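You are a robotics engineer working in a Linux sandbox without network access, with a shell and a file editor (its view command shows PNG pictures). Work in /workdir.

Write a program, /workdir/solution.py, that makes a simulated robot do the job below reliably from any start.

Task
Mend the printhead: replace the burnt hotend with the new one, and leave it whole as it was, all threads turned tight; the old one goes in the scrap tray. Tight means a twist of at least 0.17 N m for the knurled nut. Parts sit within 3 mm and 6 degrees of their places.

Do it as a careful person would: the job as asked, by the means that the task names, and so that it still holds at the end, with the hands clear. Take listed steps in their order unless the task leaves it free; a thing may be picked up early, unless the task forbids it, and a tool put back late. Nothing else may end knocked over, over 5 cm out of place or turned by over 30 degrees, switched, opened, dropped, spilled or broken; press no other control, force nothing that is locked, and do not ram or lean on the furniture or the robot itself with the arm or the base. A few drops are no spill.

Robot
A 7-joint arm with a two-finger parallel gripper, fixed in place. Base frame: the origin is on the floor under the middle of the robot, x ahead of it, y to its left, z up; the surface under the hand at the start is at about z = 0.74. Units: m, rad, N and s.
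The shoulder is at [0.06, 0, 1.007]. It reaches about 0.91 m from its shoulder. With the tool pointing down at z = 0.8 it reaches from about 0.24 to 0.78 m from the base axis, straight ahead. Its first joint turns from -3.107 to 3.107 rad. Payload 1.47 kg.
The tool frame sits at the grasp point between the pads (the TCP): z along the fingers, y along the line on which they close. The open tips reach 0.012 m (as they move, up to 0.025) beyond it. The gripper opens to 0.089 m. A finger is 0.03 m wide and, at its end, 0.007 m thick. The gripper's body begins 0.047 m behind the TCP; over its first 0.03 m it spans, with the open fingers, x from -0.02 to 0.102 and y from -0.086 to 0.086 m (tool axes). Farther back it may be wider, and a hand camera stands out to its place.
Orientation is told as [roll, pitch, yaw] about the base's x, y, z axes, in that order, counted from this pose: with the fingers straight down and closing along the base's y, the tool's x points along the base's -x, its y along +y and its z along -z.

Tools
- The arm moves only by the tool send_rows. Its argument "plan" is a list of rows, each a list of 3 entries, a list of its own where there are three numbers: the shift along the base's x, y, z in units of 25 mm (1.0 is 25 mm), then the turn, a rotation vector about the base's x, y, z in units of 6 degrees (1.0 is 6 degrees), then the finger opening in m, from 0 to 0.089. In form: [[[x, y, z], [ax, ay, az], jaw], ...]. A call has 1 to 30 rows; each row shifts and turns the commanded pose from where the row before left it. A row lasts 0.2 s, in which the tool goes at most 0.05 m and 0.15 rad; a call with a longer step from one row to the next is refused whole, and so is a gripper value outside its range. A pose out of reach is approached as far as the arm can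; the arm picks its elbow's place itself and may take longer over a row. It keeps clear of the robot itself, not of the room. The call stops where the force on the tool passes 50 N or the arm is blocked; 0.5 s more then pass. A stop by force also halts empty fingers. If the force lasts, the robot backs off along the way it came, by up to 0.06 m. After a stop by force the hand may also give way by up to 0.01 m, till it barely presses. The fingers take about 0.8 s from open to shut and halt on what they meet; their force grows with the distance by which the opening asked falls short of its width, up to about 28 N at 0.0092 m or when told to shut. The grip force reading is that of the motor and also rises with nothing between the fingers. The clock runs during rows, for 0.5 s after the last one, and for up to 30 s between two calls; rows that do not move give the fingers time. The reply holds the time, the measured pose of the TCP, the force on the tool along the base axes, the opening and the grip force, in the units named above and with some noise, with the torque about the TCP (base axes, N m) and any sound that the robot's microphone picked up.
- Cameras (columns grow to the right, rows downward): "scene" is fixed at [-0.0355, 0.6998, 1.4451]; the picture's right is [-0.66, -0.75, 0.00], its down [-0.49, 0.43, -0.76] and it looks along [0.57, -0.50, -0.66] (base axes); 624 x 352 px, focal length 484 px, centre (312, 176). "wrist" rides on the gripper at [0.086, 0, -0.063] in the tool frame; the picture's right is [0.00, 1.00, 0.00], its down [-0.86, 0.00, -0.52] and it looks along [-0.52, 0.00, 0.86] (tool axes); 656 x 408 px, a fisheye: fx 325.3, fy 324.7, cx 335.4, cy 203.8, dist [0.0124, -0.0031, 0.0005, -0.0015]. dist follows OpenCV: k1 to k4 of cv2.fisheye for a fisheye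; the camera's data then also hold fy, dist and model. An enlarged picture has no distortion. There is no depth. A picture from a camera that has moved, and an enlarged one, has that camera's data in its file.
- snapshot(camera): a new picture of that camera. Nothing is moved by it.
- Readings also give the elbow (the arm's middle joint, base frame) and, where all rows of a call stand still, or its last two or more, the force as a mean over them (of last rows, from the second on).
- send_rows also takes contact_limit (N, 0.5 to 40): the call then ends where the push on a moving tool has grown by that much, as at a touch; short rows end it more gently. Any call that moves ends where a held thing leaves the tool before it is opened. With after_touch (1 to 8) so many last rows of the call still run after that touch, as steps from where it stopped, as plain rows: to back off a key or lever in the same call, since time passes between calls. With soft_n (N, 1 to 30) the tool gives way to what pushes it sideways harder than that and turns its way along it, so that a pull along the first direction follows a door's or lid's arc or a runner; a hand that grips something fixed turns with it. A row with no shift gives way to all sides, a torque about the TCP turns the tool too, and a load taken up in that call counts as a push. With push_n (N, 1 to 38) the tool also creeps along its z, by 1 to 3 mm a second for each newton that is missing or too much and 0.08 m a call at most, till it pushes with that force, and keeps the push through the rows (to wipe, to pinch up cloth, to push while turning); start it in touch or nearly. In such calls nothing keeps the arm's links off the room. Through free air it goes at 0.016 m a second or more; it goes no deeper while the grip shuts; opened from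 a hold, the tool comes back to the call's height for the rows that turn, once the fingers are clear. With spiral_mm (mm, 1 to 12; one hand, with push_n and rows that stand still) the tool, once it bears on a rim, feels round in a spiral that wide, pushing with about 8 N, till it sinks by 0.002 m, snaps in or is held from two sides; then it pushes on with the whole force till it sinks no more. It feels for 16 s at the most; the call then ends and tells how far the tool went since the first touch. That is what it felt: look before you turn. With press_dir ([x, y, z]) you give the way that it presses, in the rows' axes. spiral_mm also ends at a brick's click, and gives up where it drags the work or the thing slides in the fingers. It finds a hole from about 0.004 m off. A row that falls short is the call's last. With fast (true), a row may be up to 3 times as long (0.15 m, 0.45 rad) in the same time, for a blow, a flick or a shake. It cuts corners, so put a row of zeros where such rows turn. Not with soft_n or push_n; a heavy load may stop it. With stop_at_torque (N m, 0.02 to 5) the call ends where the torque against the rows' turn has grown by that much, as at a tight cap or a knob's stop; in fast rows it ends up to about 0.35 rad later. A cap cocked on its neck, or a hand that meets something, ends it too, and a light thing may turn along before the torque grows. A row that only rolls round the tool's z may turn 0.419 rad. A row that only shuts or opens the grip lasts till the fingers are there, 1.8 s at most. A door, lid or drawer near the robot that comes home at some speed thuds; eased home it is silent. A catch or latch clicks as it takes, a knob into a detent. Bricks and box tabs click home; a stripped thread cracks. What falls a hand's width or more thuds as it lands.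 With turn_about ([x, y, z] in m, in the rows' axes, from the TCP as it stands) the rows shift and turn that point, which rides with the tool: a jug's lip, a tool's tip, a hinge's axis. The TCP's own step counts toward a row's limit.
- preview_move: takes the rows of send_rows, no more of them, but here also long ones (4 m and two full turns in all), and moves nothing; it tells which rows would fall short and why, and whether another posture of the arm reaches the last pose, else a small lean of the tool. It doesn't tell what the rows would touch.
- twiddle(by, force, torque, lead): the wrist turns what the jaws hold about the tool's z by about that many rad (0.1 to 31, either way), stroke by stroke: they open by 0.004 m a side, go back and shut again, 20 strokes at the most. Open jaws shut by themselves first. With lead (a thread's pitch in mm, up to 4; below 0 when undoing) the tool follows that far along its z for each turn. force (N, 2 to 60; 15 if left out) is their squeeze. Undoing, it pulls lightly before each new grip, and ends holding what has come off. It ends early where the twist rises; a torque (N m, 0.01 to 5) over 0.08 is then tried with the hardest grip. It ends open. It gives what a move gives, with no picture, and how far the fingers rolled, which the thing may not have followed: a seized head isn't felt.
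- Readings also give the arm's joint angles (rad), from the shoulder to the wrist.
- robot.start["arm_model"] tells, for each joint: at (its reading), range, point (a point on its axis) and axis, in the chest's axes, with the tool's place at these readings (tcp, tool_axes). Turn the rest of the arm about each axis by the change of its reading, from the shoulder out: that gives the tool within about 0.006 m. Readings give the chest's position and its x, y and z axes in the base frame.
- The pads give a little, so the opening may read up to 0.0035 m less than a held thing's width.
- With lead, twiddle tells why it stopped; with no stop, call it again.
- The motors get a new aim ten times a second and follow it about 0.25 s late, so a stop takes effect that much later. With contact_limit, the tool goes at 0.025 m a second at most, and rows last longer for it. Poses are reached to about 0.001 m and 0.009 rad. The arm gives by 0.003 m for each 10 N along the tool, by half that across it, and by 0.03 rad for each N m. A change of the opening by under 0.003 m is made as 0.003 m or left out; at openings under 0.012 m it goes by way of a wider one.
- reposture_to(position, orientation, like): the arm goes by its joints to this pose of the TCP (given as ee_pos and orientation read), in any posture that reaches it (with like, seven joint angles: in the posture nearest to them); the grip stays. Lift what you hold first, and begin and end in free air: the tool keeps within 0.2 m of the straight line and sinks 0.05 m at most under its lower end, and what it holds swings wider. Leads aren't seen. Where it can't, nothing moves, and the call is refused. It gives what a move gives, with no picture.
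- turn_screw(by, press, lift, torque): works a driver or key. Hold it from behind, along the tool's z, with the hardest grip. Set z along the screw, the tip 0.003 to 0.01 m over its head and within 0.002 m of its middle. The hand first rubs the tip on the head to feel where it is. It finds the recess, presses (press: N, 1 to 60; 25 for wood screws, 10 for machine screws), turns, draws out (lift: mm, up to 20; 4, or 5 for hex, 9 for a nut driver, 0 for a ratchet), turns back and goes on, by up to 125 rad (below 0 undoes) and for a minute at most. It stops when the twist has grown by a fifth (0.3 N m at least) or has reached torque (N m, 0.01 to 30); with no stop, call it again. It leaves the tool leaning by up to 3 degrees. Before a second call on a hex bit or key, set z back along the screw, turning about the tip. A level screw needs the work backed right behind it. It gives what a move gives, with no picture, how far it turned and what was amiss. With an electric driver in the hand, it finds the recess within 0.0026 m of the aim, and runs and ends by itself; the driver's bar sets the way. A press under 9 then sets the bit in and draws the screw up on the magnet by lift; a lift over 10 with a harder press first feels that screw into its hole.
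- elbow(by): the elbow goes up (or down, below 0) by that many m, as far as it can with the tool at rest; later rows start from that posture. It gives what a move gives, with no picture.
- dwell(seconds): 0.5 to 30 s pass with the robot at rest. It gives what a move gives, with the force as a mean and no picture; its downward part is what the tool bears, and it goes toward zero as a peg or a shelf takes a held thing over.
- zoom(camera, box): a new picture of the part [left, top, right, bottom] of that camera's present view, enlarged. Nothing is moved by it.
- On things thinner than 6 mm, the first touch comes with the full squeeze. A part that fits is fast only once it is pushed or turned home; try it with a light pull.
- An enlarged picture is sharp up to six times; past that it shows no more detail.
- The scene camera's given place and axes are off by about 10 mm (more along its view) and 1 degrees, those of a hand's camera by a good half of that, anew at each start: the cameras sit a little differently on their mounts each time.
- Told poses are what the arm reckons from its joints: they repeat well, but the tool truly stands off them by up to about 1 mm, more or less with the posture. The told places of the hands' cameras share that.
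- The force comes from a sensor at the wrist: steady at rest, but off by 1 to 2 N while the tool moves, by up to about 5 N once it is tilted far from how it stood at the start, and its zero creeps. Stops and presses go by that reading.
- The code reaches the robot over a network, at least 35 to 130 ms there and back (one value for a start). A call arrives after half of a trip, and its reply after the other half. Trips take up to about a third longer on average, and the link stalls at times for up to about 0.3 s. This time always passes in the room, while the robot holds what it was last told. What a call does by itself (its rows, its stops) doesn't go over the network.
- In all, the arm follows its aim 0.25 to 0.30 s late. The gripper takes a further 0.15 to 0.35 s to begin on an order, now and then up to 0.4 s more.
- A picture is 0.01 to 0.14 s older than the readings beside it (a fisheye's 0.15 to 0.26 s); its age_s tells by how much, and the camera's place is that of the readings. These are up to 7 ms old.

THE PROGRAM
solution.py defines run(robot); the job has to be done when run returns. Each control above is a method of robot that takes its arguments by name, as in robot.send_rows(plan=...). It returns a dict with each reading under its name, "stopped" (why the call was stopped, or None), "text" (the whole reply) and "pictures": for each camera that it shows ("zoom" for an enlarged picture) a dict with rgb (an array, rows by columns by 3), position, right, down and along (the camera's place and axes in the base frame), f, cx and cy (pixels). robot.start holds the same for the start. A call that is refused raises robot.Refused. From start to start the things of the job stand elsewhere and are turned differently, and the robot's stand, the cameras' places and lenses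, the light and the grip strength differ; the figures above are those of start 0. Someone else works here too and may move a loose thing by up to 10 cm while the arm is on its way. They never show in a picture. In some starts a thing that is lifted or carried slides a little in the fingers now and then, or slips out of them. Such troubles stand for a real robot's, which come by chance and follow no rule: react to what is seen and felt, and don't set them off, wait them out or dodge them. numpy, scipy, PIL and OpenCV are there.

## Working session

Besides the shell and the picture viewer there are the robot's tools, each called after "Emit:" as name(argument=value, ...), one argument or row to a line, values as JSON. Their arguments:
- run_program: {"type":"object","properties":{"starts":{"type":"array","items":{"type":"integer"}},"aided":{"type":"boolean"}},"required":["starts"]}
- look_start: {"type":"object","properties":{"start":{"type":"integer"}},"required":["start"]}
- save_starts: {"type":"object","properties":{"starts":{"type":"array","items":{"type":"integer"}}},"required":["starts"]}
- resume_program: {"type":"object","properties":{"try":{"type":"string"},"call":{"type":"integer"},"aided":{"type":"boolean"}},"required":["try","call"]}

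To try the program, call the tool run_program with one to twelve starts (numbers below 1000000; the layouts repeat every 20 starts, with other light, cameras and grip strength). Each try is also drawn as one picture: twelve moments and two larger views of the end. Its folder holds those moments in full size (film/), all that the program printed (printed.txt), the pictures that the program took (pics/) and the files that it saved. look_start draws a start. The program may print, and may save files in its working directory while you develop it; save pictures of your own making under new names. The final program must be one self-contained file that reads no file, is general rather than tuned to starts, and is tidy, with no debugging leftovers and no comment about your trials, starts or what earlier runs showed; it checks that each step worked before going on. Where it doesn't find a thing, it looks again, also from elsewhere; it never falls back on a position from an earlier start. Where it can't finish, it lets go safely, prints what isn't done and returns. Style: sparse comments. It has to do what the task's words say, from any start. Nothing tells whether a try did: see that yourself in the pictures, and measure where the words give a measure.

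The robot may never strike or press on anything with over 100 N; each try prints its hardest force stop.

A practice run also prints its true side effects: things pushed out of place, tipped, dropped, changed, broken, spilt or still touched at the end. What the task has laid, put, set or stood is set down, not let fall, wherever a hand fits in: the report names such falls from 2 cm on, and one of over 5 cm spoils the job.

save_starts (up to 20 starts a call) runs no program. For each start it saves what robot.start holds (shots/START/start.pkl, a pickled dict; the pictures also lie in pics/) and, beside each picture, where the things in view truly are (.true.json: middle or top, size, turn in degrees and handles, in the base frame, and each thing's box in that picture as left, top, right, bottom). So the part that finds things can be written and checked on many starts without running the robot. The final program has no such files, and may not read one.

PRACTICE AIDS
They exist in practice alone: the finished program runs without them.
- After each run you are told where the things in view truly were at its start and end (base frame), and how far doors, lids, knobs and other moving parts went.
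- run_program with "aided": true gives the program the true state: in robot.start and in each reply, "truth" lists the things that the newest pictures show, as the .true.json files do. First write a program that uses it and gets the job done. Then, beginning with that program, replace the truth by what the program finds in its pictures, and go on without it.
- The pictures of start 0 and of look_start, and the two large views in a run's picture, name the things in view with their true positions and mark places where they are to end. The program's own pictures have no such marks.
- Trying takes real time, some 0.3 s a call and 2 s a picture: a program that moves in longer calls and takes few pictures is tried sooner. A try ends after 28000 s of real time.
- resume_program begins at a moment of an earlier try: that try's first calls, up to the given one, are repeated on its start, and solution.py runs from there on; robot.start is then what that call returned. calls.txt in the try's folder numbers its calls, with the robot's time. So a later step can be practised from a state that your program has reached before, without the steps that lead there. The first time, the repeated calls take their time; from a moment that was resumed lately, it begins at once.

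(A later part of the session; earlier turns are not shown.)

View /tmp/m_scene0.png

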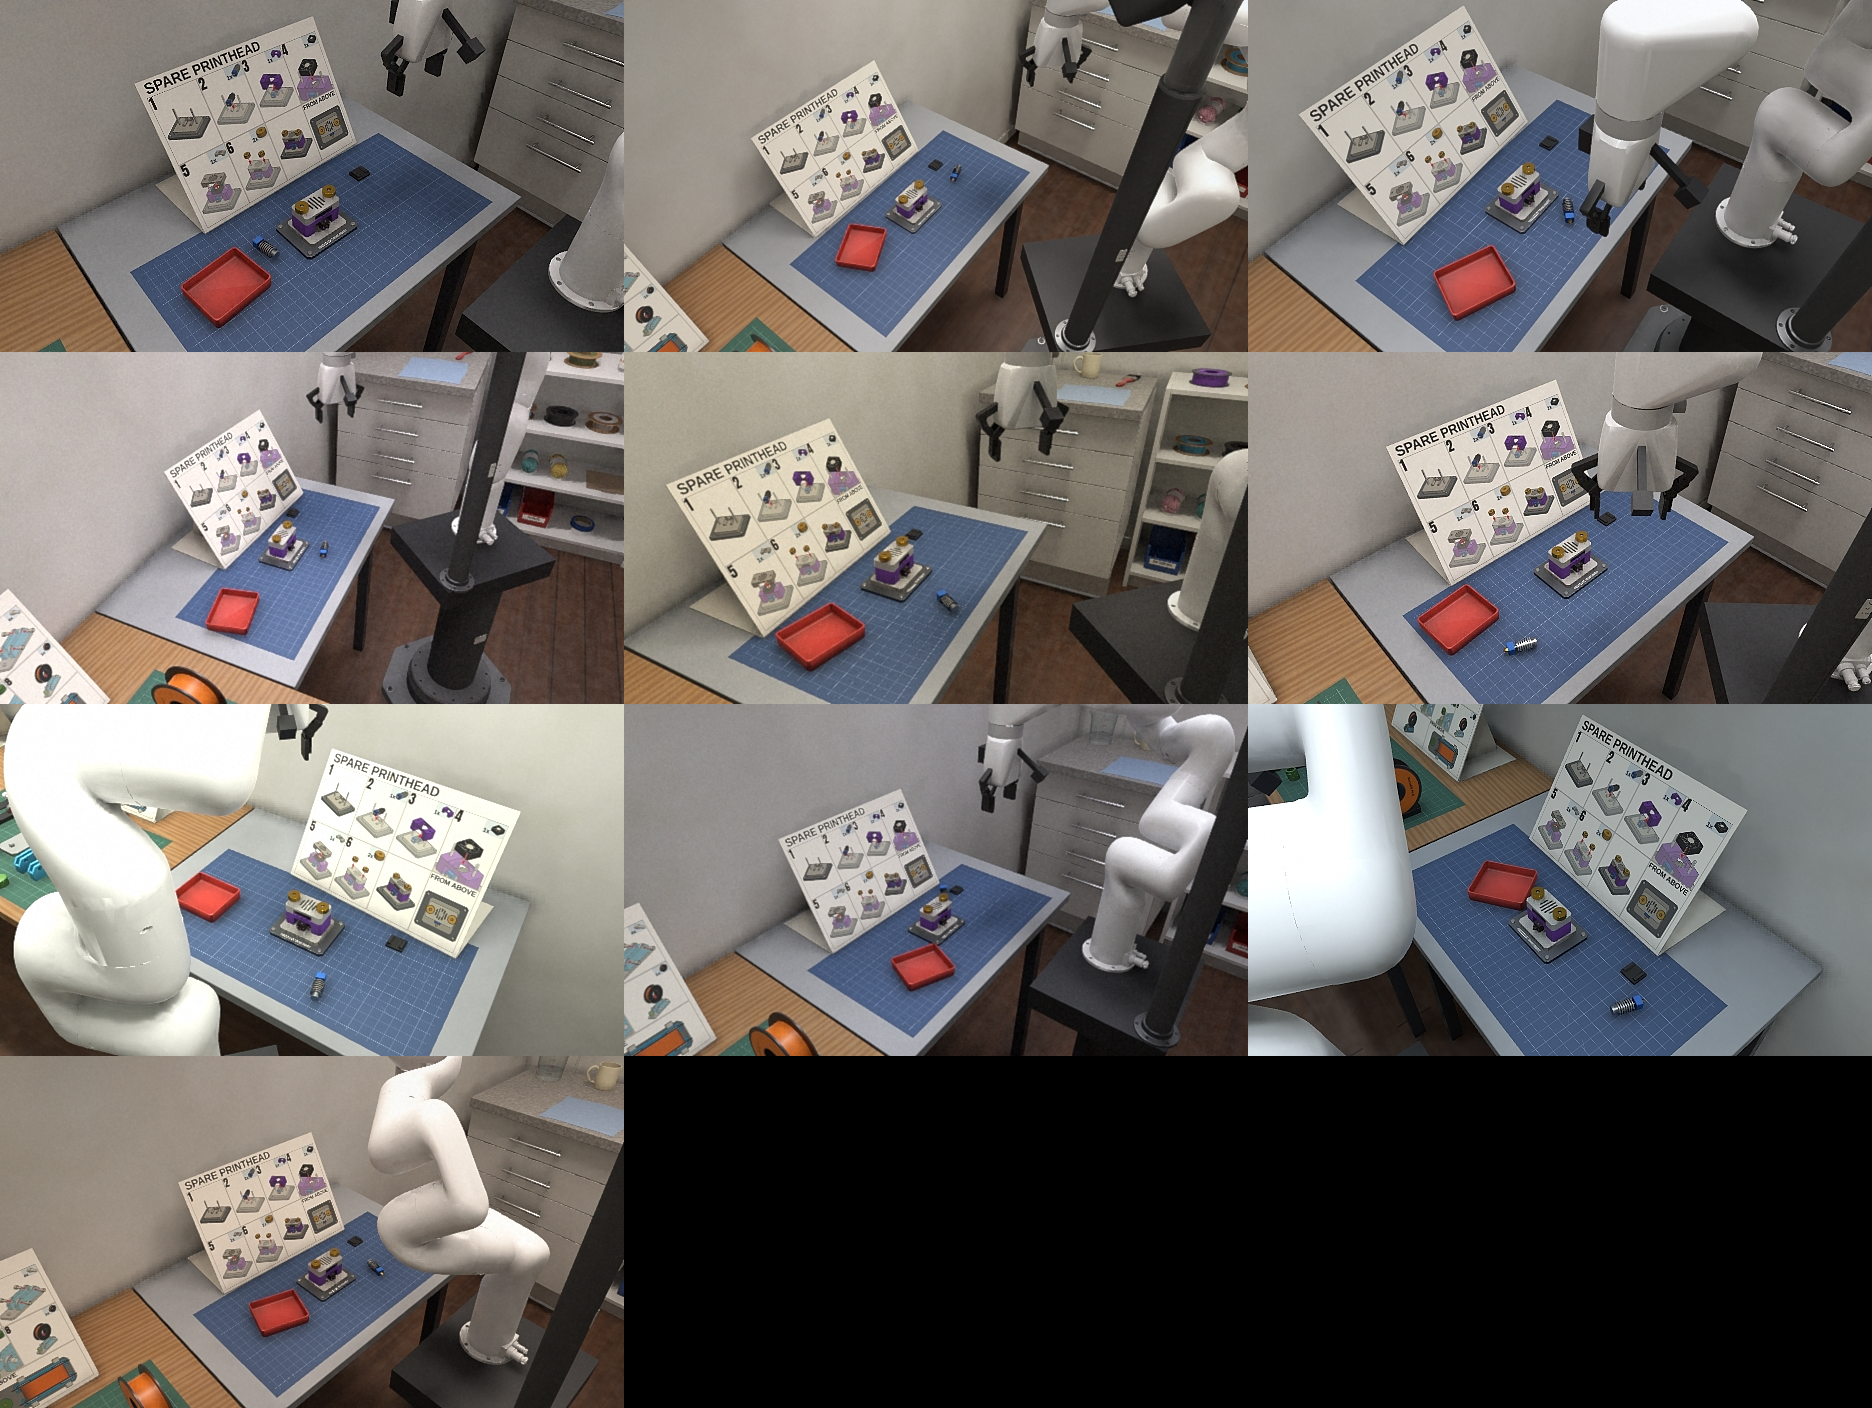

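View /tmp/m_scene1.png

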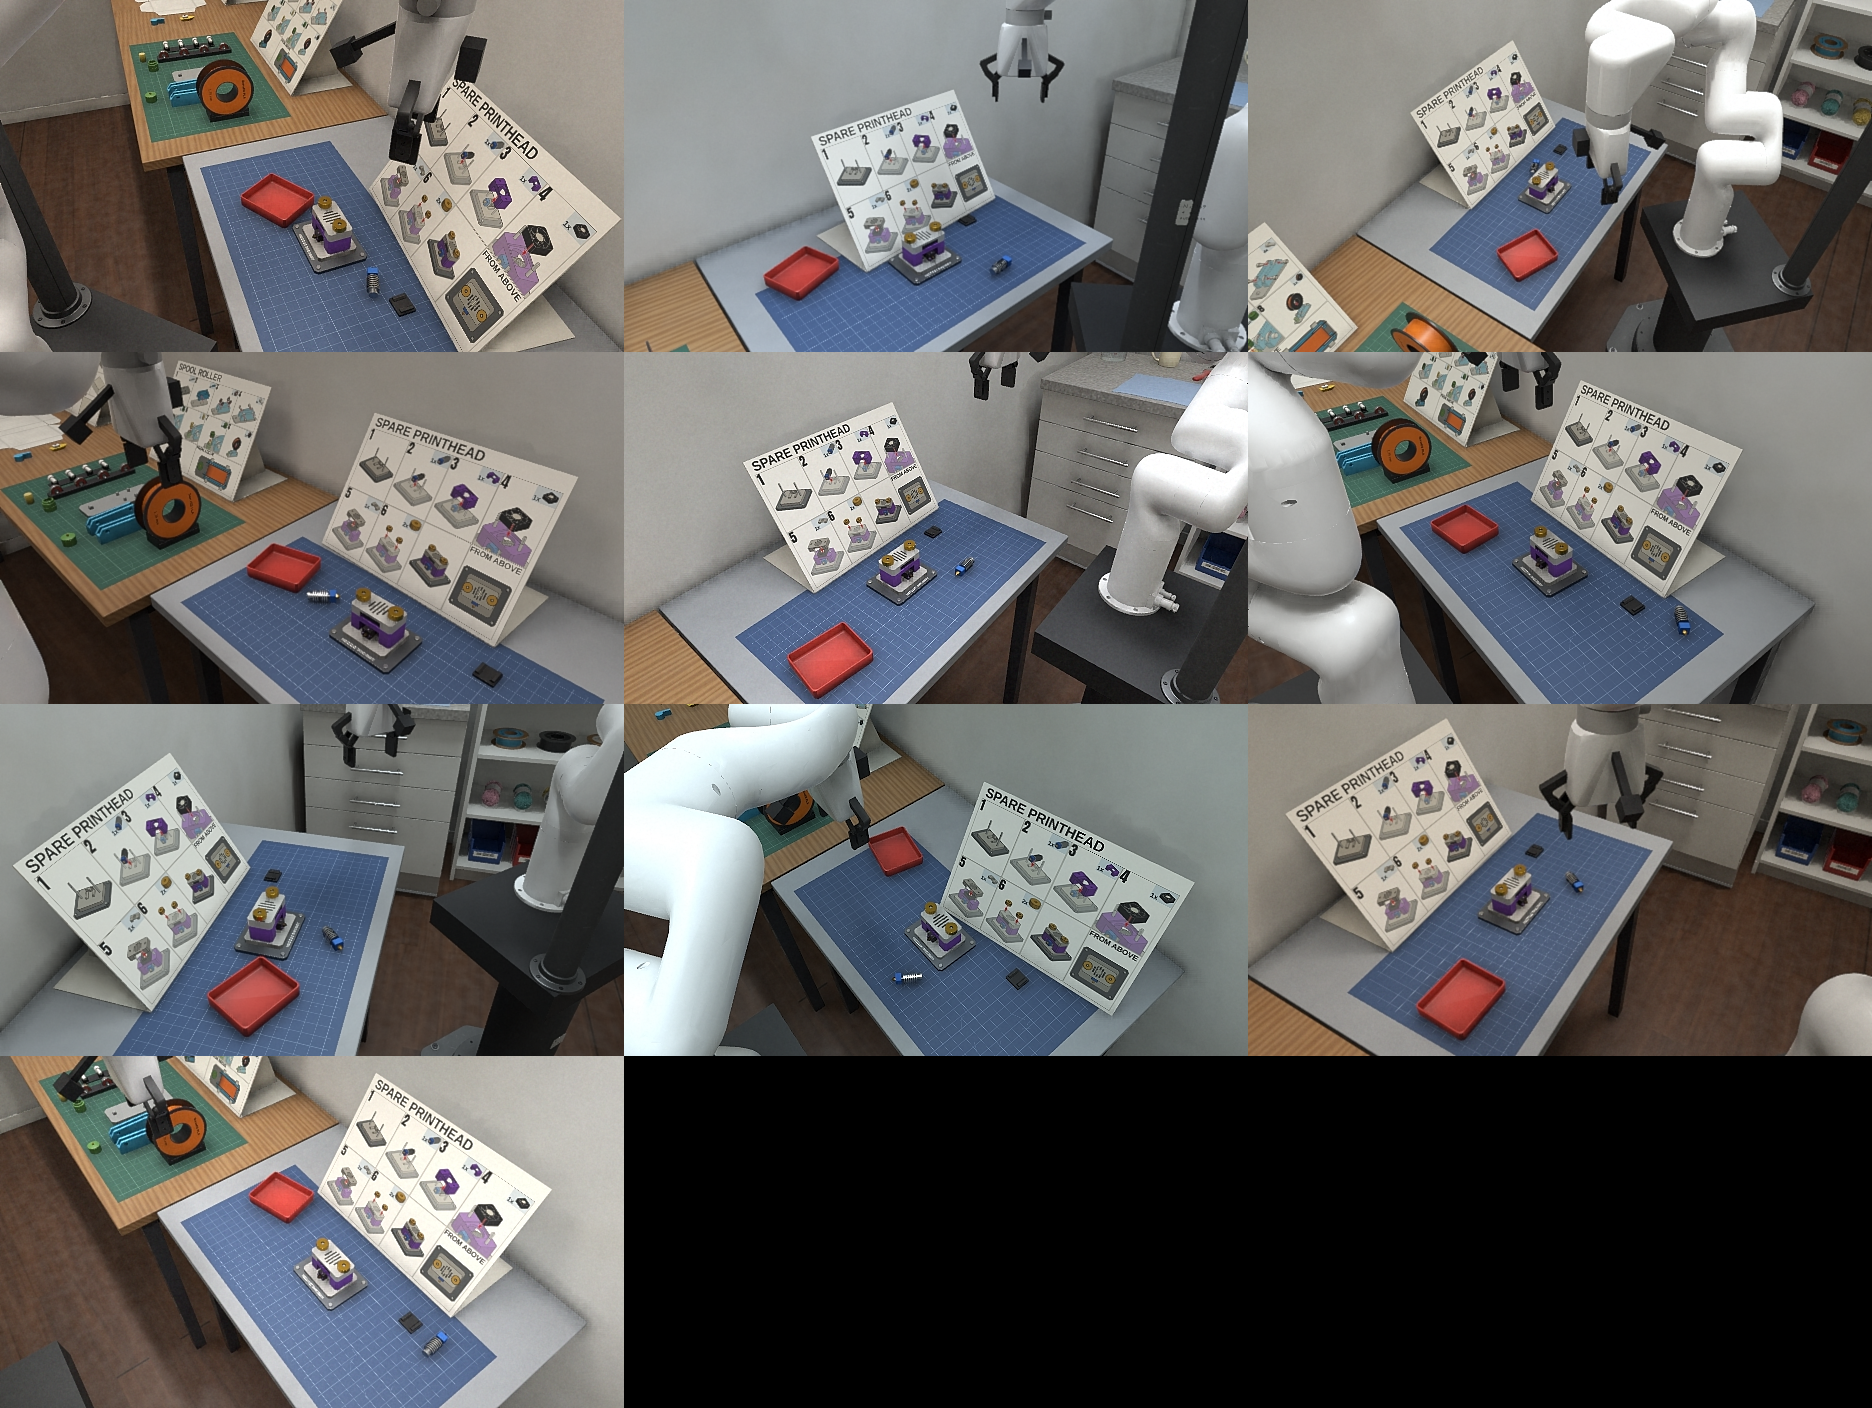

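```bash
cd /workdir; cat > solution.py <<'EOF'
import numpy as np, cv2, pickle
from scipy.spatial.transform import Rotation as Rot
R0=np.diag([-1.,1,-1])
def run(robot):
    st={'r':robot.start}
    def pose():
        r=st['r']; return np.array(r['ee_pos']), Rot.from_euler('xyz',r['orientation'])
    def go(p,rpy=(0,0,0),jaw=0.089):
        p0,r0=pose(); d=np.array(p)-p0; w=(Rot.from_euler('xyz',rpy)*r0.inv()).as_rotvec()
        n=int(max(1,np.ceil(np.linalg.norm(d)/0.04),np.ceil(np.linalg.norm(w)/0.14)))
        st['r']=robot.send_rows(plan=[[list(d/n/0.025),list(w/n/np.radians(6)),jaw]]*n)
        print(st['r']['text'], list(st['r'].get('pictures',{}).keys()))
    print(robot.start.keys()); print(robot.start.get('truth'))
    for b in [[130,20,260,140],[230,10,360,130],[165,110,290,235],[250,85,370,200]]:
        r=robot.zoom(camera='scene',box=b); print(r['text']); print({k:{kk:(vv if kk!='rgb' else vv.shape) for kk,vv in v.items()} for k,v in r['pictures'].items()})
    go([0.43,0.27,1.0],(0,-0.3,0))
    r=robot.snapshot(camera='wrist'); print(r['text'])
    for b in [[170,100,340,240],[330,100,500,240],[170,230,340,400],[330,230,500,400]]:
        r=robot.zoom(camera='wrist',box=b); print(r['text']); print({k:{kk:(vv if kk!='rgb' else vv.shape) for kk,vv in v.items()} for k,v in r['pictures'].items()})
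    go([0.46,0.27,0.87])
    r=robot.snapshot(camera='wrist')
    r=robot.zoom(camera='wrist',box=[200,50,470,300])
    go([0.41,0.27,0.84])
    r=robot.snapshot(camera='wrist')
    r=robot.zoom(camera='wrist',box=[200,100,470,350])
    go([0.46,0.38,0.85])
    go([0.48,0.38,0.80])
    r=robot.snapshot(camera='wrist')
    r=robot.zoom(camera='wrist',box=[230,100,440,300])
    print(r.get('truth'))
EOF
```

```text
(no output)
```

Emit:
run_program(
  starts=[0],
  aided=true,
)

```text
start 0: the program ran to its end; ended at 9 s after 20 calls; force stops 0; side effects: none; picture: runs/002_start0/film.png
truly, at the start (base frame, m): new hotend middle [0.482, 0.379, 0.751], turned 98.0 degrees; purple clamp middle [0.465, 0.27, 0.774], turned -90.0 degrees; black fan middle [0.465, 0.27, 0.793], turned -90.0 degrees; grey fan cover middle [0.465, 0.27, 0.798], turned -90.0 degrees; knurled nut middle [0.465, 0.303, 0.813], turned -90.0 degrees; knurled nut middle [0.465, 0.237, 0.813], turned -90.0 degrees; burnt hotend middle [0.458, 0.27, 0.769], turned -90.0 degrees; scrap tray top [0.453, 0.48, 0.744], turned -84.0 degrees; leaflet middle [0.691, 0.235, 0.873], turned -88.0 degrees
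truly, at the end (base frame, m): new hotend middle [0.482, 0.379, 0.751], turned 98.0 degrees; purple clamp middle [0.465, 0.27, 0.774], turned -90.0 degrees; black fan middle [0.465, 0.27, 0.793], turned -90.0 degrees; grey fan cover middle [0.465, 0.27, 0.798], turned -90.0 degrees; knurled nut middle [0.465, 0.303, 0.813], turned -90.0 degrees; knurled nut middle [0.465, 0.237, 0.813], turned -90.0 degrees; burnt hotend middle [0.458, 0.27, 0.769], turned -90.0 degrees; scrap tray top [0.453, 0.48, 0.744], turned -84.0 degrees; scrap tray middle [0.453, 0.48, 0.753], turned -84.0 degrees; leaflet middle [0.691, 0.235, 0.873], turned -88.0 degrees
force: 0.0
joint angles: [1.634, 0.182, -0.984, 2.316, 0.229, 0.735, -2.653]
elbow: [0.0992, 0.0843, 1.2898]
joints allow a turn about the tool's z of: [6.283, -0.349]
chest position: [0.0001, 0.0, 1.0071]
chest axes: [[1.0, 0.0, 0.0], [0.0, 1.0, 0.0], [0.0, 0.0, 1.0]] []
time: 7.5
ee_pos: [0.4605, 0.3801, 0.8507]
orientation: [-0.005, 0.002, 0.0]
ft_force: [0.0, 0.1, -0.4]
ft_torque: [-0.02, -0.02, 0.0]
gripper_width: 0.0887
grasp_force: 0.1
joint angles: [1.464, 0.555, -0.813, 1.834, 0.482, 0.967, -2.7]
elbow: [0.1179, 0.18, 1.237]
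joints allow a turn about the tool's z of: [6.109, -0.524]
chest position: [0.0001, 0.0, 1.0071]
chest axes: [[1.0, 0.0, 0.0], [0.0, 1.0, 0.0], [0.0, 0.0, 1.0]] []
time: 8.6
ee_pos: [0.4799, 0.3802, 0.8001]
orientation: [-0.002, 0.0, 0.002]
ft_force: [0.3, -0.1, 0.2]
ft_torque: [0.01, 0.03, 0.01]
gripper_width: 0.0887
grasp_force: 0.1
joint angles: [1.356, 0.67, -0.719, 1.798, 0.553, 0.887, -2.761]
elbow: [0.139, 0.2011, 1.2119]
joints allow a turn about the tool's z of: [6.109, -1.222]
chest position: [0.0001, 0.0, 1.0071]
chest axes: [[1.0, 0.0, 0.0], [0.0, 1.0, 0.0], [0.0, 0.0, 1.0]] []
[{'name': 'new hotend', 'centre': [0.482, 0.379, 0.751], 'size': [0.022, 0.061, 0.022], 'yaw': 98.0, 'tilt': 0, 'foot_top_z': [0.74, 0.762]}, {'name': 'purple clamp', 'centre': [0.465, 0.27, 0.774], 'size': [0.084, 0.046, 0.032], 'yaw': -90.0, 'tilt': 0, 'foot_top_z': [0.758, 0.79]}, {'name': 'black fan', 'centre': [0.465, 0.27, 0.793], 'size': [0.04, 0.04, 0.015], 'yaw': -90.0, 'tilt': 0, 'foot_top_z': [0.786, 0.801]}, {'name': 'grey fan cover', 'centre': [0.465, 0.27, 0.798], 'size': [0.084, 0.046, 0.016], 'yaw': -90.0, 'tilt': 0, 'foot_top_z': [0.79, 0.806]}, {'name': 'knurled nut', 'centre': [0.465, 0.303, 0.813], 'size': [0.025, 0.025, 0.014], 'yaw': -90.0, 'tilt': 0, 'foot_top_z': [0.806, 0.82]}, {'name': 'knurled nut', 'centre': [0.465, 0.237, 0.813], 'size': [0.025, 0.025, 0.014], 'yaw': -90.0, 'tilt': 0, 'foot_top_z': [0.806, 0.82]}, {'name': 'burnt hotend', 'centre': [0.458, 0.27, 0.769], 'size': [0.022, 0.061, 0.022], 'yaw': -90.0, 'tilt': 0, 'foot_top_z': [0.758, 0.78]}, {'name': 'scrap tray', 'top': [0.453, 0.48, 0.744], 'size': [0.11, 0.09], 'yaw': -84.0}, {'name': 'scrap tray', 'centre': [0.453, 0.48, 0.753], 'size': [0.12, 0.1, 0.026], 'yaw': -84.0, 'tilt': 0, 'foot_top_z':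 [0.74, 0.766]}, {'name': 'leaflet', 'centre': [0.691, 0.235, 0.873], 'size': [0.42, 0.193, 0.265], 'yaw': -88.0, 'tilt': 0, 'foot_top_z': [0.74, 1.005]}]
```

```bash
cd /workdir/runs/002_start0; ls . pics film; cat calls.txt; head -c 5000 printed.txt; ls /workdir/runs
```

```text
.:
calls.txt
film
film.png
pics
printed.txt
solution.py

film:
00_0s.png
01_0s.png
02_0s.png
03_6s.png
04_6s.png
05_6s.png
06_6s.png
07_6s.png
08_6s.png
09_9s.png
10_9s.png
11_9s.png

pics:
000_scene.json
000_scene.png
000_wrist.json
000_wrist.png
001_zoom.json
001_zoom.png
002_zoom.json
002_zoom.png
003_zoom.json
003_zoom.png
004_zoom.json
004_zoom.png
006_wrist.json
006_wrist.png
007_zoom.json
007_zoom.png
008_zoom.json
008_zoom.png
009_zoom.json
009_zoom.png
010_zoom.json
010_zoom.png
012_wrist.json
012_wrist.png
013_zoom.json
013_zoom.png
016_wrist.json
016_wrist.png
017_zoom.json
017_zoom.png
020_wrist.json
020_wrist.png
021_zoom.json
021_zoom.png
1 0.1 s zoom
2 0.2 s zoom
3 0.3 s zoom
4 0.5 s zoom
5 2.1 s send_rows
6 2.3 s snapshot
7 2.4 s zoom
8 2.5 s zoom
9 2.7 s zoom
10 2.8 s zoom
11 4.4 s send_rows
12 4.6 s snapshot
13 4.7 s zoom
14 5.8 s send_rows
15 5.9 s snapshot
16 6.0 s zoom
17 7.5 s send_rows
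18 8.6 s send_rows
19 8.7 s snapshot
20 8.8 s zoom
dict_keys(['stopped', 'text', 'time', 'ee_pos', 'orientation', 'ft_force', 'ft_torque', 'gripper_width', 'grasp_force', 'joint angles', 'elbow', 'chest position', 'chest axes', 'truth', 'pictures', 'arm_model'])
[{'name': 'new hotend', 'centre': [0.482, 0.379, 0.751], 'size': [0.022, 0.061, 0.022], 'yaw': 98.0, 'tilt': 0, 'foot_top_z': [0.74, 0.762]}, {'name': 'purple clamp', 'centre': [0.465, 0.27, 0.774], 'size': [0.084, 0.046, 0.032], 'yaw': -90.0, 'tilt': 0, 'foot_top_z': [0.758, 0.79]}, {'name': 'black fan', 'centre': [0.465, 0.27, 0.793], 'size': [0.04, 0.04, 0.015], 'yaw': -90.0, 'tilt': 0, 'foot_top_z': [0.786, 0.801]}, {'name': 'grey fan cover', 'centre': [0.465, 0.27, 0.798], 'size': [0.084, 0.046, 0.016], 'yaw': -90.0, 'tilt': 0, 'foot_top_z': [0.79, 0.806]}, {'name': 'knurled nut', 'centre': [0.465, 0.303, 0.813], 'size': [0.025, 0.025, 0.014], 'yaw': -90.0, 'tilt': 0, 'foot_top_z': [0.806, 0.82]}, {'name': 'knurled nut', 'centre': [0.465, 0.237, 0.813], 'size': [0.025, 0.025, 0.014], 'yaw': -90.0, 'tilt': 0, 'foot_top_z': [0.806, 0.82]}, {'name': 'burnt hotend', 'centre': [0.458, 0.27, 0.769], 'size': [0.022, 0.061, 0.022], 'yaw': -90.0, 'tilt': 0, 'foot_top_z': [0.758, 0.78]}, {'name': 'scrap tray', 'top': [0.453, 0.48, 0.744], 'size': [0.11, 0.09], 'yaw': -84.0}, {'name': 'leaflet', 'centre': [0.691, 0.235, 0.873], 'size': [0.42, 0.193, 0.265], 'yaw': -88.0, 'tilt': 0, 'foot_top_z': [0.74, 1.005]}]
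2.93 times; it has an f, cx and cy of its own
{'zoom': {'position': array([-0.0355,  0.6998,  1.4451]), 'right': array([-0.6593, -0.7519,  0.    ]), 'down': array([-0.4927,  0.432 , -0.7554]), 'along': array([ 0.568 , -0.4981, -0.6552]), 'f': 1418.4, 'cx': 655.2, 'cy': 457.6, 'age_s': 0.027, 'rgb': (352, 624, 3)}}
2.93 times; it has an f, cx and cy of its own
{'zoom': {'position': array([-0.0355,  0.6998,  1.4451]), 'right': array([-0.6593, -0.7519,  0.    ]), 'down': array([-0.4927,  0.432 , -0.7554]), 'along': array([ 0.568 , -0.4981, -0.6552]), 'f': 1418.4, 'cx': 361.9, 'cy': 486.9, 'age_s': 0.023, 'rgb': (352, 624, 3)}}
2.82 times; it has an f, cx and cy of its own
{'zoom': {'position': array([-0.0355,  0.6998,  1.4451]), 'right': array([-0.6593, -0.7519,  0.    ]), 'down': array([-0.4927,  0.432 , -0.7554]), 'along': array([ 0.568 , -0.4981, -0.6552]), 'f': 1361.7, 'cx': 550.0, 'cy': 185.9, 'age_s': 0.03, 'rgb': (352, 624, 3)}}
3.06 times; it has an f, cx and cy of its own
{'zoom': {'position': array([-0.0355,  0.6998,  1.4451]), 'right': array([-0.6593, -0.7519,  0.    ]), 'down': array([-0.4927,  0.432 , -0.7554]), 'along': array([ 0.568 , -0.4981, -0.6552]), 'f': 1480.1, 'cx': 318.1, 'cy': 278.5, 'age_s': 0.017, 'rgb': (352, 624, 3)}}
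time: 2.1
ee_pos: [0.4299, 0.2702, 1.0008]
orientation: [-0.007, -0.298, 0.0]
ft_force: [0.5, -0.2, 0.8]
ft_torque: [0.02, 0.08, 0.0]
gripper_width: 0.0887
grasp_force: 0.0
joint angles: [1.583, -0.318, -0.792, 2.227, -0.532, 0.991, -2.084]
elbow: [0.0979, -0.056, 1.2971]
joints allow a turn about the tool's z of: [5.236, -1.396]
chest position: [0.0001, 0.0, 1.0071]
chest axes: [[1.0, 0.0, 0.0], [0.0, 1.0, 0.0], [0.0, 0.0, 1.0]] []
taken
3.41 times; it has an f, cx and cy of its own
{'zoom': {'position': array([0.3293, 0.2692, 1.0353]), 'right': array([ 1.e-04,  1.e+00, -5.e-03]), 'down': array([0.6666, 0.0037, 0.7455]), 'along': array([ 0.7455, -0.0035, -0.6666]), 'f': 1109.0, 'cx': 639.5, 'cy': 461.1, 'age_s': 0.219, 'rgb': (656, 656, 3)}}
3.41 times; it has an f, cx and cy of its own
{'zoom': {'position': array([0.3293, 0.269 , 1.0352]), 'right': array([ 2.0e-04,  1.0e+00, -4.8e-03]), 'down': array([0.6666, 0.0035, 0.7454]), 'along': array([ 0.7454, -0.0034, -0.6666]), 'f': 1110.7, 'cx': 18.7, 'cy': 461.1, 'age_s': 0.216, 'rgb': (656, 656, 3)}}
2.95 times; it has an f, cx and cy of its own
{'zoom': {'position': array([0.3294, 0.2689, 1.0352]), 'right': array([ 3.0e-04,  1.0e+00, -4.6e-03]), 'down': array([0.6666, 0.0032, 0.7454]), 'along': array([ 0.7454, -0.0033, -0.6666]), 'f': 960.3, 'cx': 628.8, 'cy': -77.8, 'age_s': 0.2, 'rgb': (656, 656, 3)}}
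2.96 times; it has an f, cx and cy of its own
{'zoom': {'position': array([0.3294, 0.2689, 1.0351]), 'right': array([ 3.0e-04,  1.0e+00, -4.4e-03]), 'down': array([0.6667, 0.0031, 0.7454]), 'along': array([ 0.7454, -0.0032, -0.6667]), 'f': 961.6, 'cx': 29.7, 'cy': -77.9, 'age_s': 0.22, 'rgb': (656, 656, 3)}}
time: 4.4
ee_pos: [0.4593, 0.27, 0.8691]
orientation: [0.009, -0.003, -0.002]
ft_force: [0.0, 0.1, 0.2]
ft_torque: [-0.01, -0.01, 0.0]
gripper_width: 0.0887
grasp_force: 0.0
joint angles: [1.534, 0.279, -0.981, 2.14, 0.314, 0.86, -2.775]
elbow: [0.108, 0.107, 1.2809]
joints allow a turn about the tool's z of: [6.283, -0.349]
chest position: [0.0001, 0.0001, 1.0071]
chest axes: [[1.0, 0.0, 0.0], [0.0, 1.0, 0.0], [0.0, 0.0, 1.0]] []
time: 5.8
ee_pos: [0.4101, 0.2697, 0.8401]
orientation: [0.002, 0.0, -0.001]
ft_force: [0.0, 0.1, 0.4]
ft_torque: [-0.02, 0.0, 0.01]
gripper_width: 0.0887
grasp_force: 0.0
joint an002_start0
```

```bash
cd /workdir; cat > mont.py <<'EOF'
import sys,cv2,numpy as np
def mont(files,out,cols=2,scale=1.0,label=True):
    ims=[cv2.imread(f) if isinstance(f,str) else f for f in files]
    ims=[cv2.resize(i,None,fx=scale,fy=scale,interpolation=cv2.INTER_AREA if scale<1 else cv2.INTER_CUBIC) for i in ims]
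    h=max(i.shape[0] for i in ims); w=max(i.shape[1] for i in ims)
    rows=-(-len(ims)//cols); M=np.zeros((rows*h,cols*w,3),np.uint8)
    for k,i in enumerate(ims):
        if i.ndim==2: i=cv2.cvtColor(i,cv2.COLOR_GRAY2BGR)
        y,x=k//cols*h,k%cols*w
        M[y:y+i.shape[0],x:x+i.shape[1]]=i
        if label and isinstance(files[k],str): cv2.putText(M,'/'.join(files[k].split('/')[-3::2]),(x+3,y+12),0,0.4,(0,255,255),1)
    cv2.imwrite(out,M)
if __name__=='__main__':
    mont(sys.argv[4:],sys.argv[1],int(sys.argv[2]),float(sys.argv[3]))
EOF
P=runs/002_start0/pics; python3 mont.py /tmp/a.png 2 1 $P/00[1-4]_zoom.png;  python3 mont.py /tmp/b.png 2 1 $P/00[7-9]_zoom.png $P/010_zoom.png; python3 mont.py /tmp/c.png 3 1 $P/012_wrist.png $P/016_wrist.png $P/020_wrist.png $P/013_zoom.png $P/017_zoom.png $P/021_zoom.png
```

```text
(no output)
```

View /tmp/a.png

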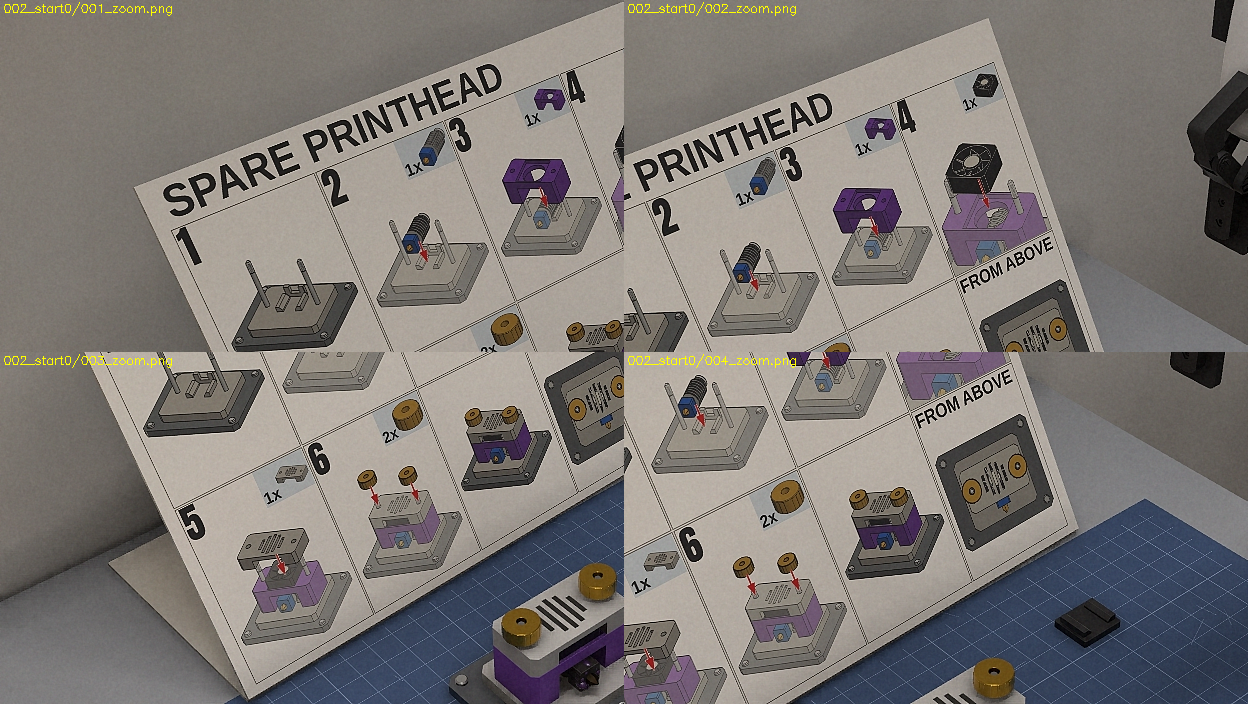

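View /tmp/b.png

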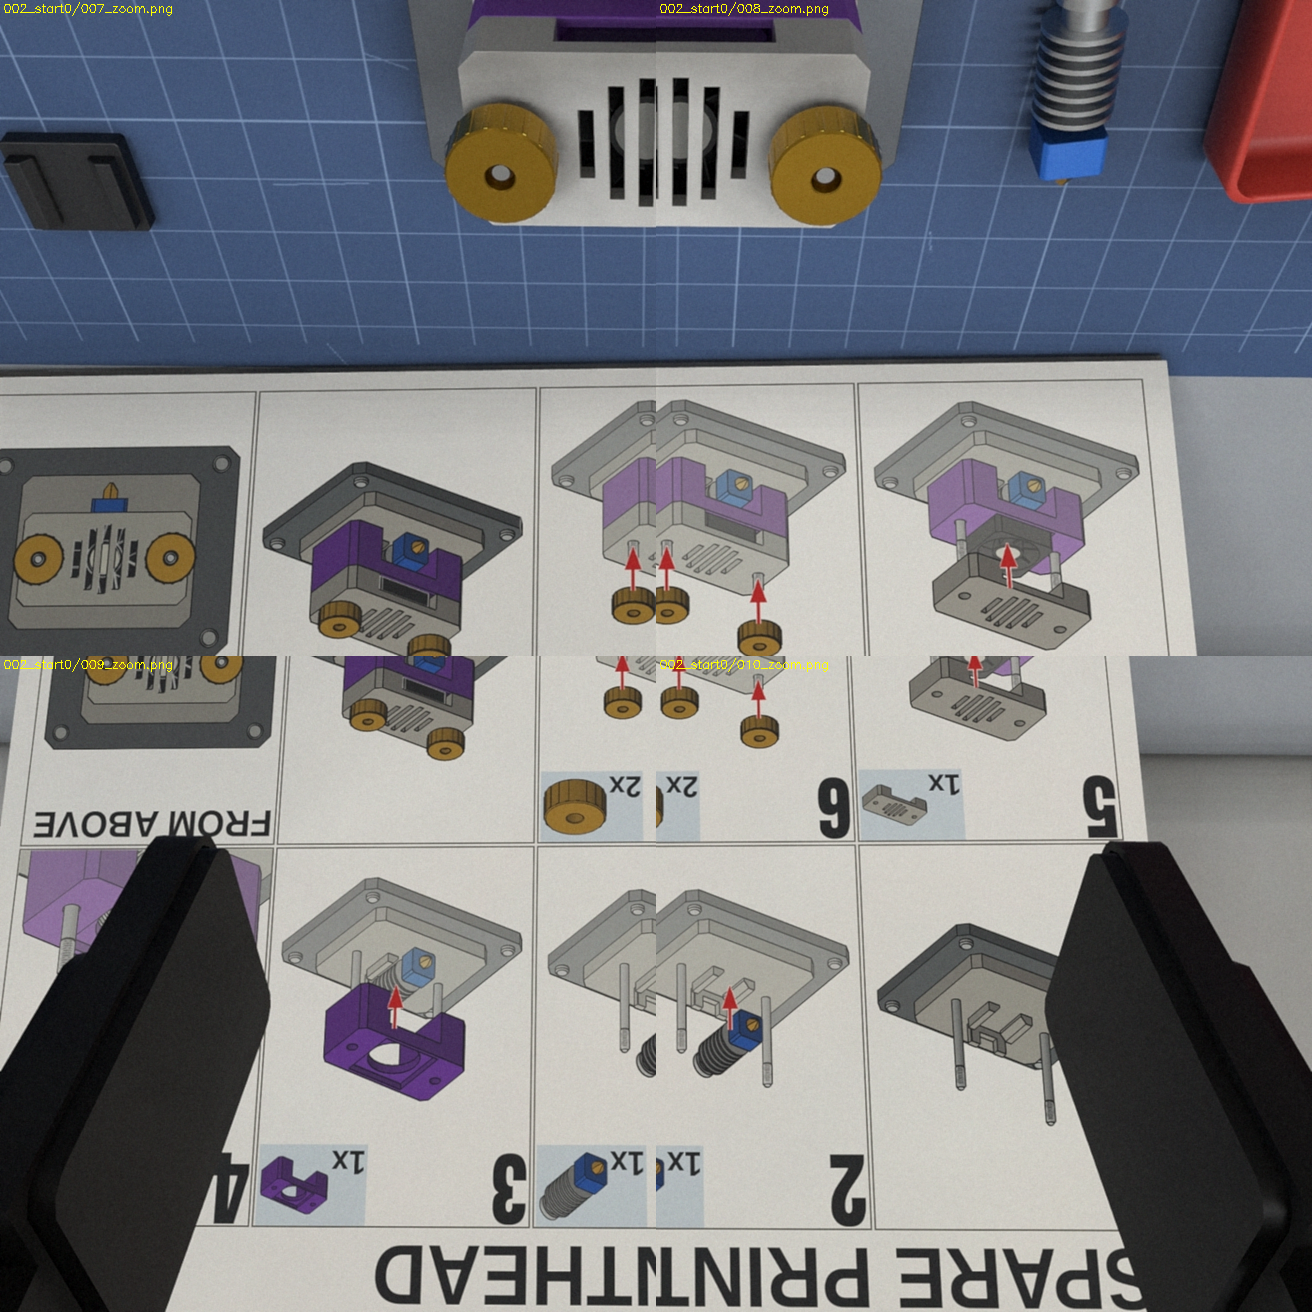

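View /tmp/c.png

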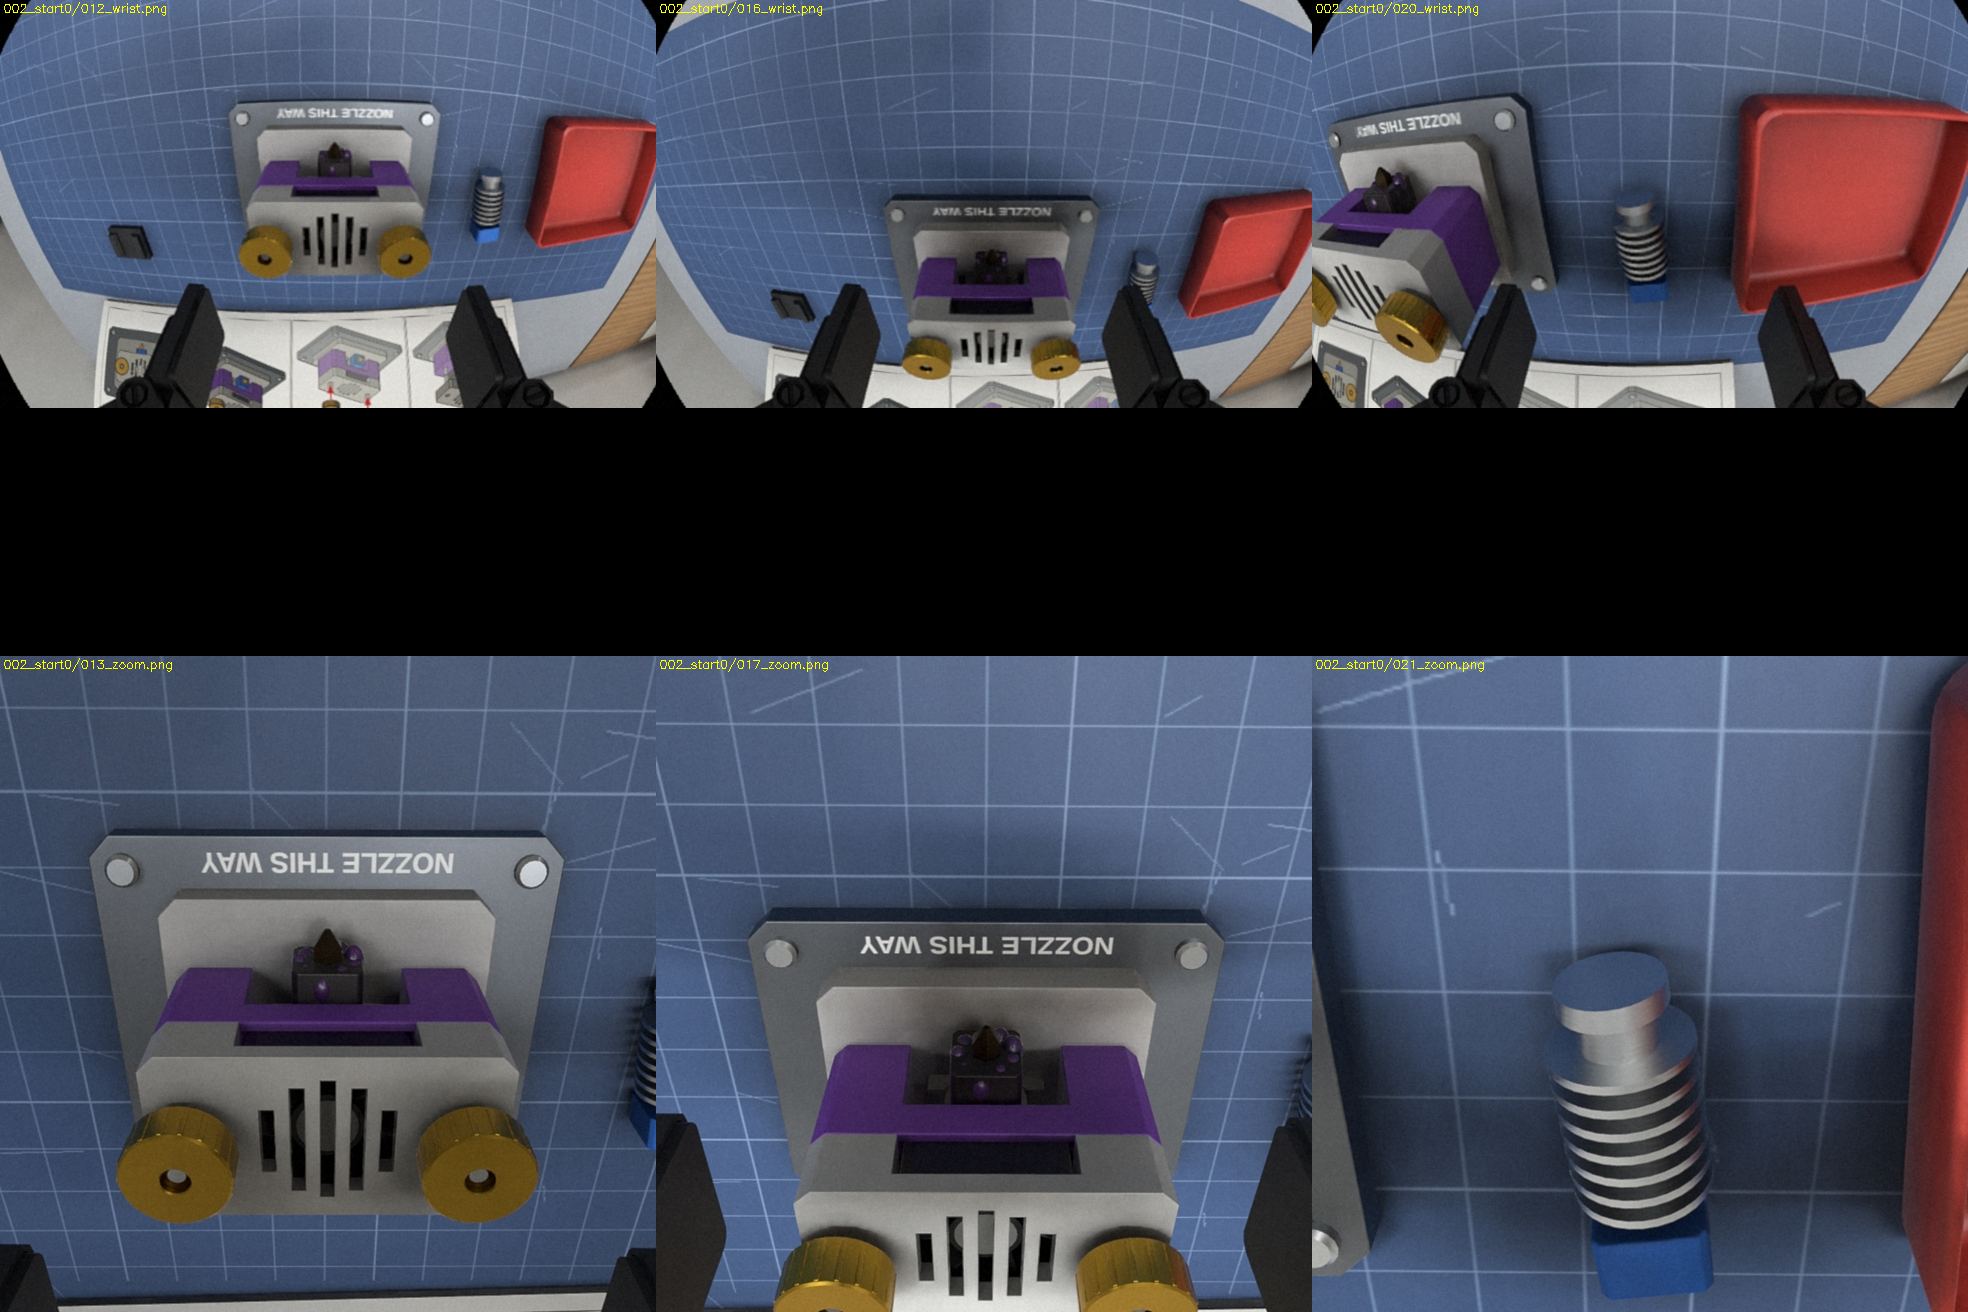

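```bash
cd /workdir; cat > dev0.py <<'EOF'
import numpy as np, cv2, pickle, time
from scipy.spatial.transform import Rotation as Rot
np.set_printoptions(precision=4,suppress=True,linewidth=200)
class Arm:
    def __init__(s,robot):
        s.robot=robot; s.r=robot.start; s.sync(); s.jaw=s.r['gripper_width']
    def sync(s):
        s.p=np.array(s.r['ee_pos']); s.R=Rot.from_euler('xyz',s.r['orientation'])
    def log(s,tag,r,full=False):
        s.r=r
        print(tag,'t',r['time'],r['ee_pos'],r['orientation'],'F',r['ft_force'],r['ft_torque'],'w',r['gripper_width'],r['grasp_force'],'j7',r['joint angles'][6],'stop',r['stopped'])
        ex=[l for l in r['text'].split('\n') if l.split(':')[0] not in ('time','ee_pos','orientation','ft_force','ft_torque','gripper_width','grasp_force','joint angles','elbow','chest position','chest axes',"joints allow a turn about the tool's z of")]
        if ex: print('    |',ex)
        return r
    def go(s,p=None,yaw=None,jaw=None,step=0.04,hold=0,tilt=(0,0),**kw):
        p=s.p if p is None else np.array(p,float)
        if jaw is not None: s.jaw=jaw
        R=s.R if yaw is None else Rot.from_euler('xyz',[tilt[0],tilt[1],yaw])
        d=p-s.p; w=(R*s.R.inv()).as_rotvec()
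        n=int(max(1,np.ceil(np.linalg.norm(d)/step),np.ceil(np.linalg.norm(w)/0.14)))
        rows=[[list(d/n/0.025),list(w/n/np.radians(6)),s.jaw]]*n+[[[0,0,0],[0,0,0],s.jaw]]*hold
        r=s.log(f'go {p} {yaw}',s.robot.send_rows(plan=rows,**kw))
        s.p,s.R=p,R
        if r['stopped']: s.sync()
        return r
    def grip(s,j):
        s.jaw=j
        return s.log(f'grip {j}',s.robot.send_rows(plan=[[[0,0,0],[0,0,0],j]]))
    def call(s,name,**kw):
        return s.log(f'{name} {kw}',getattr(s.robot,name)(**kw))
    def zoom(s,box=(200,90,470,360),cam='wrist'):
        r=s.robot.zoom(camera=cam,box=list(box)); s.truth(r); return r
    def truth(s,r):
        for t in r.get('truth',[]):
            if 'centre' in t and t['name'] not in('leaflet','scrap tray'): print('      ',t['name'],t['centre'],t['yaw'],t['tilt'])
EOF
cat dev0.py > solution.py; cat >> solution.py <<'EOF'
def run(robot):
    a=Arm(robot)
    a.go([0.40,0.12,0.80],np.pi/2)
    a.call('dwell',seconds=1)
    for j in [0.089,0.06,0.046,0.025,0.0]:
        a.grip(j); a.go([0.40,0.12,0.775])
        a.go([0.40,0.12,0.74],step=0.002,contact_limit=2)
        a.call('dwell',seconds=0.5)
        a.go([0.40,0.12,0.78],hold=2)
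    a.go([0.40,0.12,0.88],jaw=0.04)
    a.go([0.465,0.237,0.88])
    a.go([0.465,0.237,0.833],step=0.01)
    a.zoom()
    a.zoom((270,130,400,260),'scene')
    a.grip(0.0)
    a.call('twiddle',by=-6.28,force=20,torque=0.6,lead=-1.0)
    a.zoom()
    a.call('twiddle',by=-31,force=20,torque=0.6,lead=-1.0)
    a.zoom()
    a.zoom((270,130,400,260),'scene')
EOF
```

```text
(no output)
```

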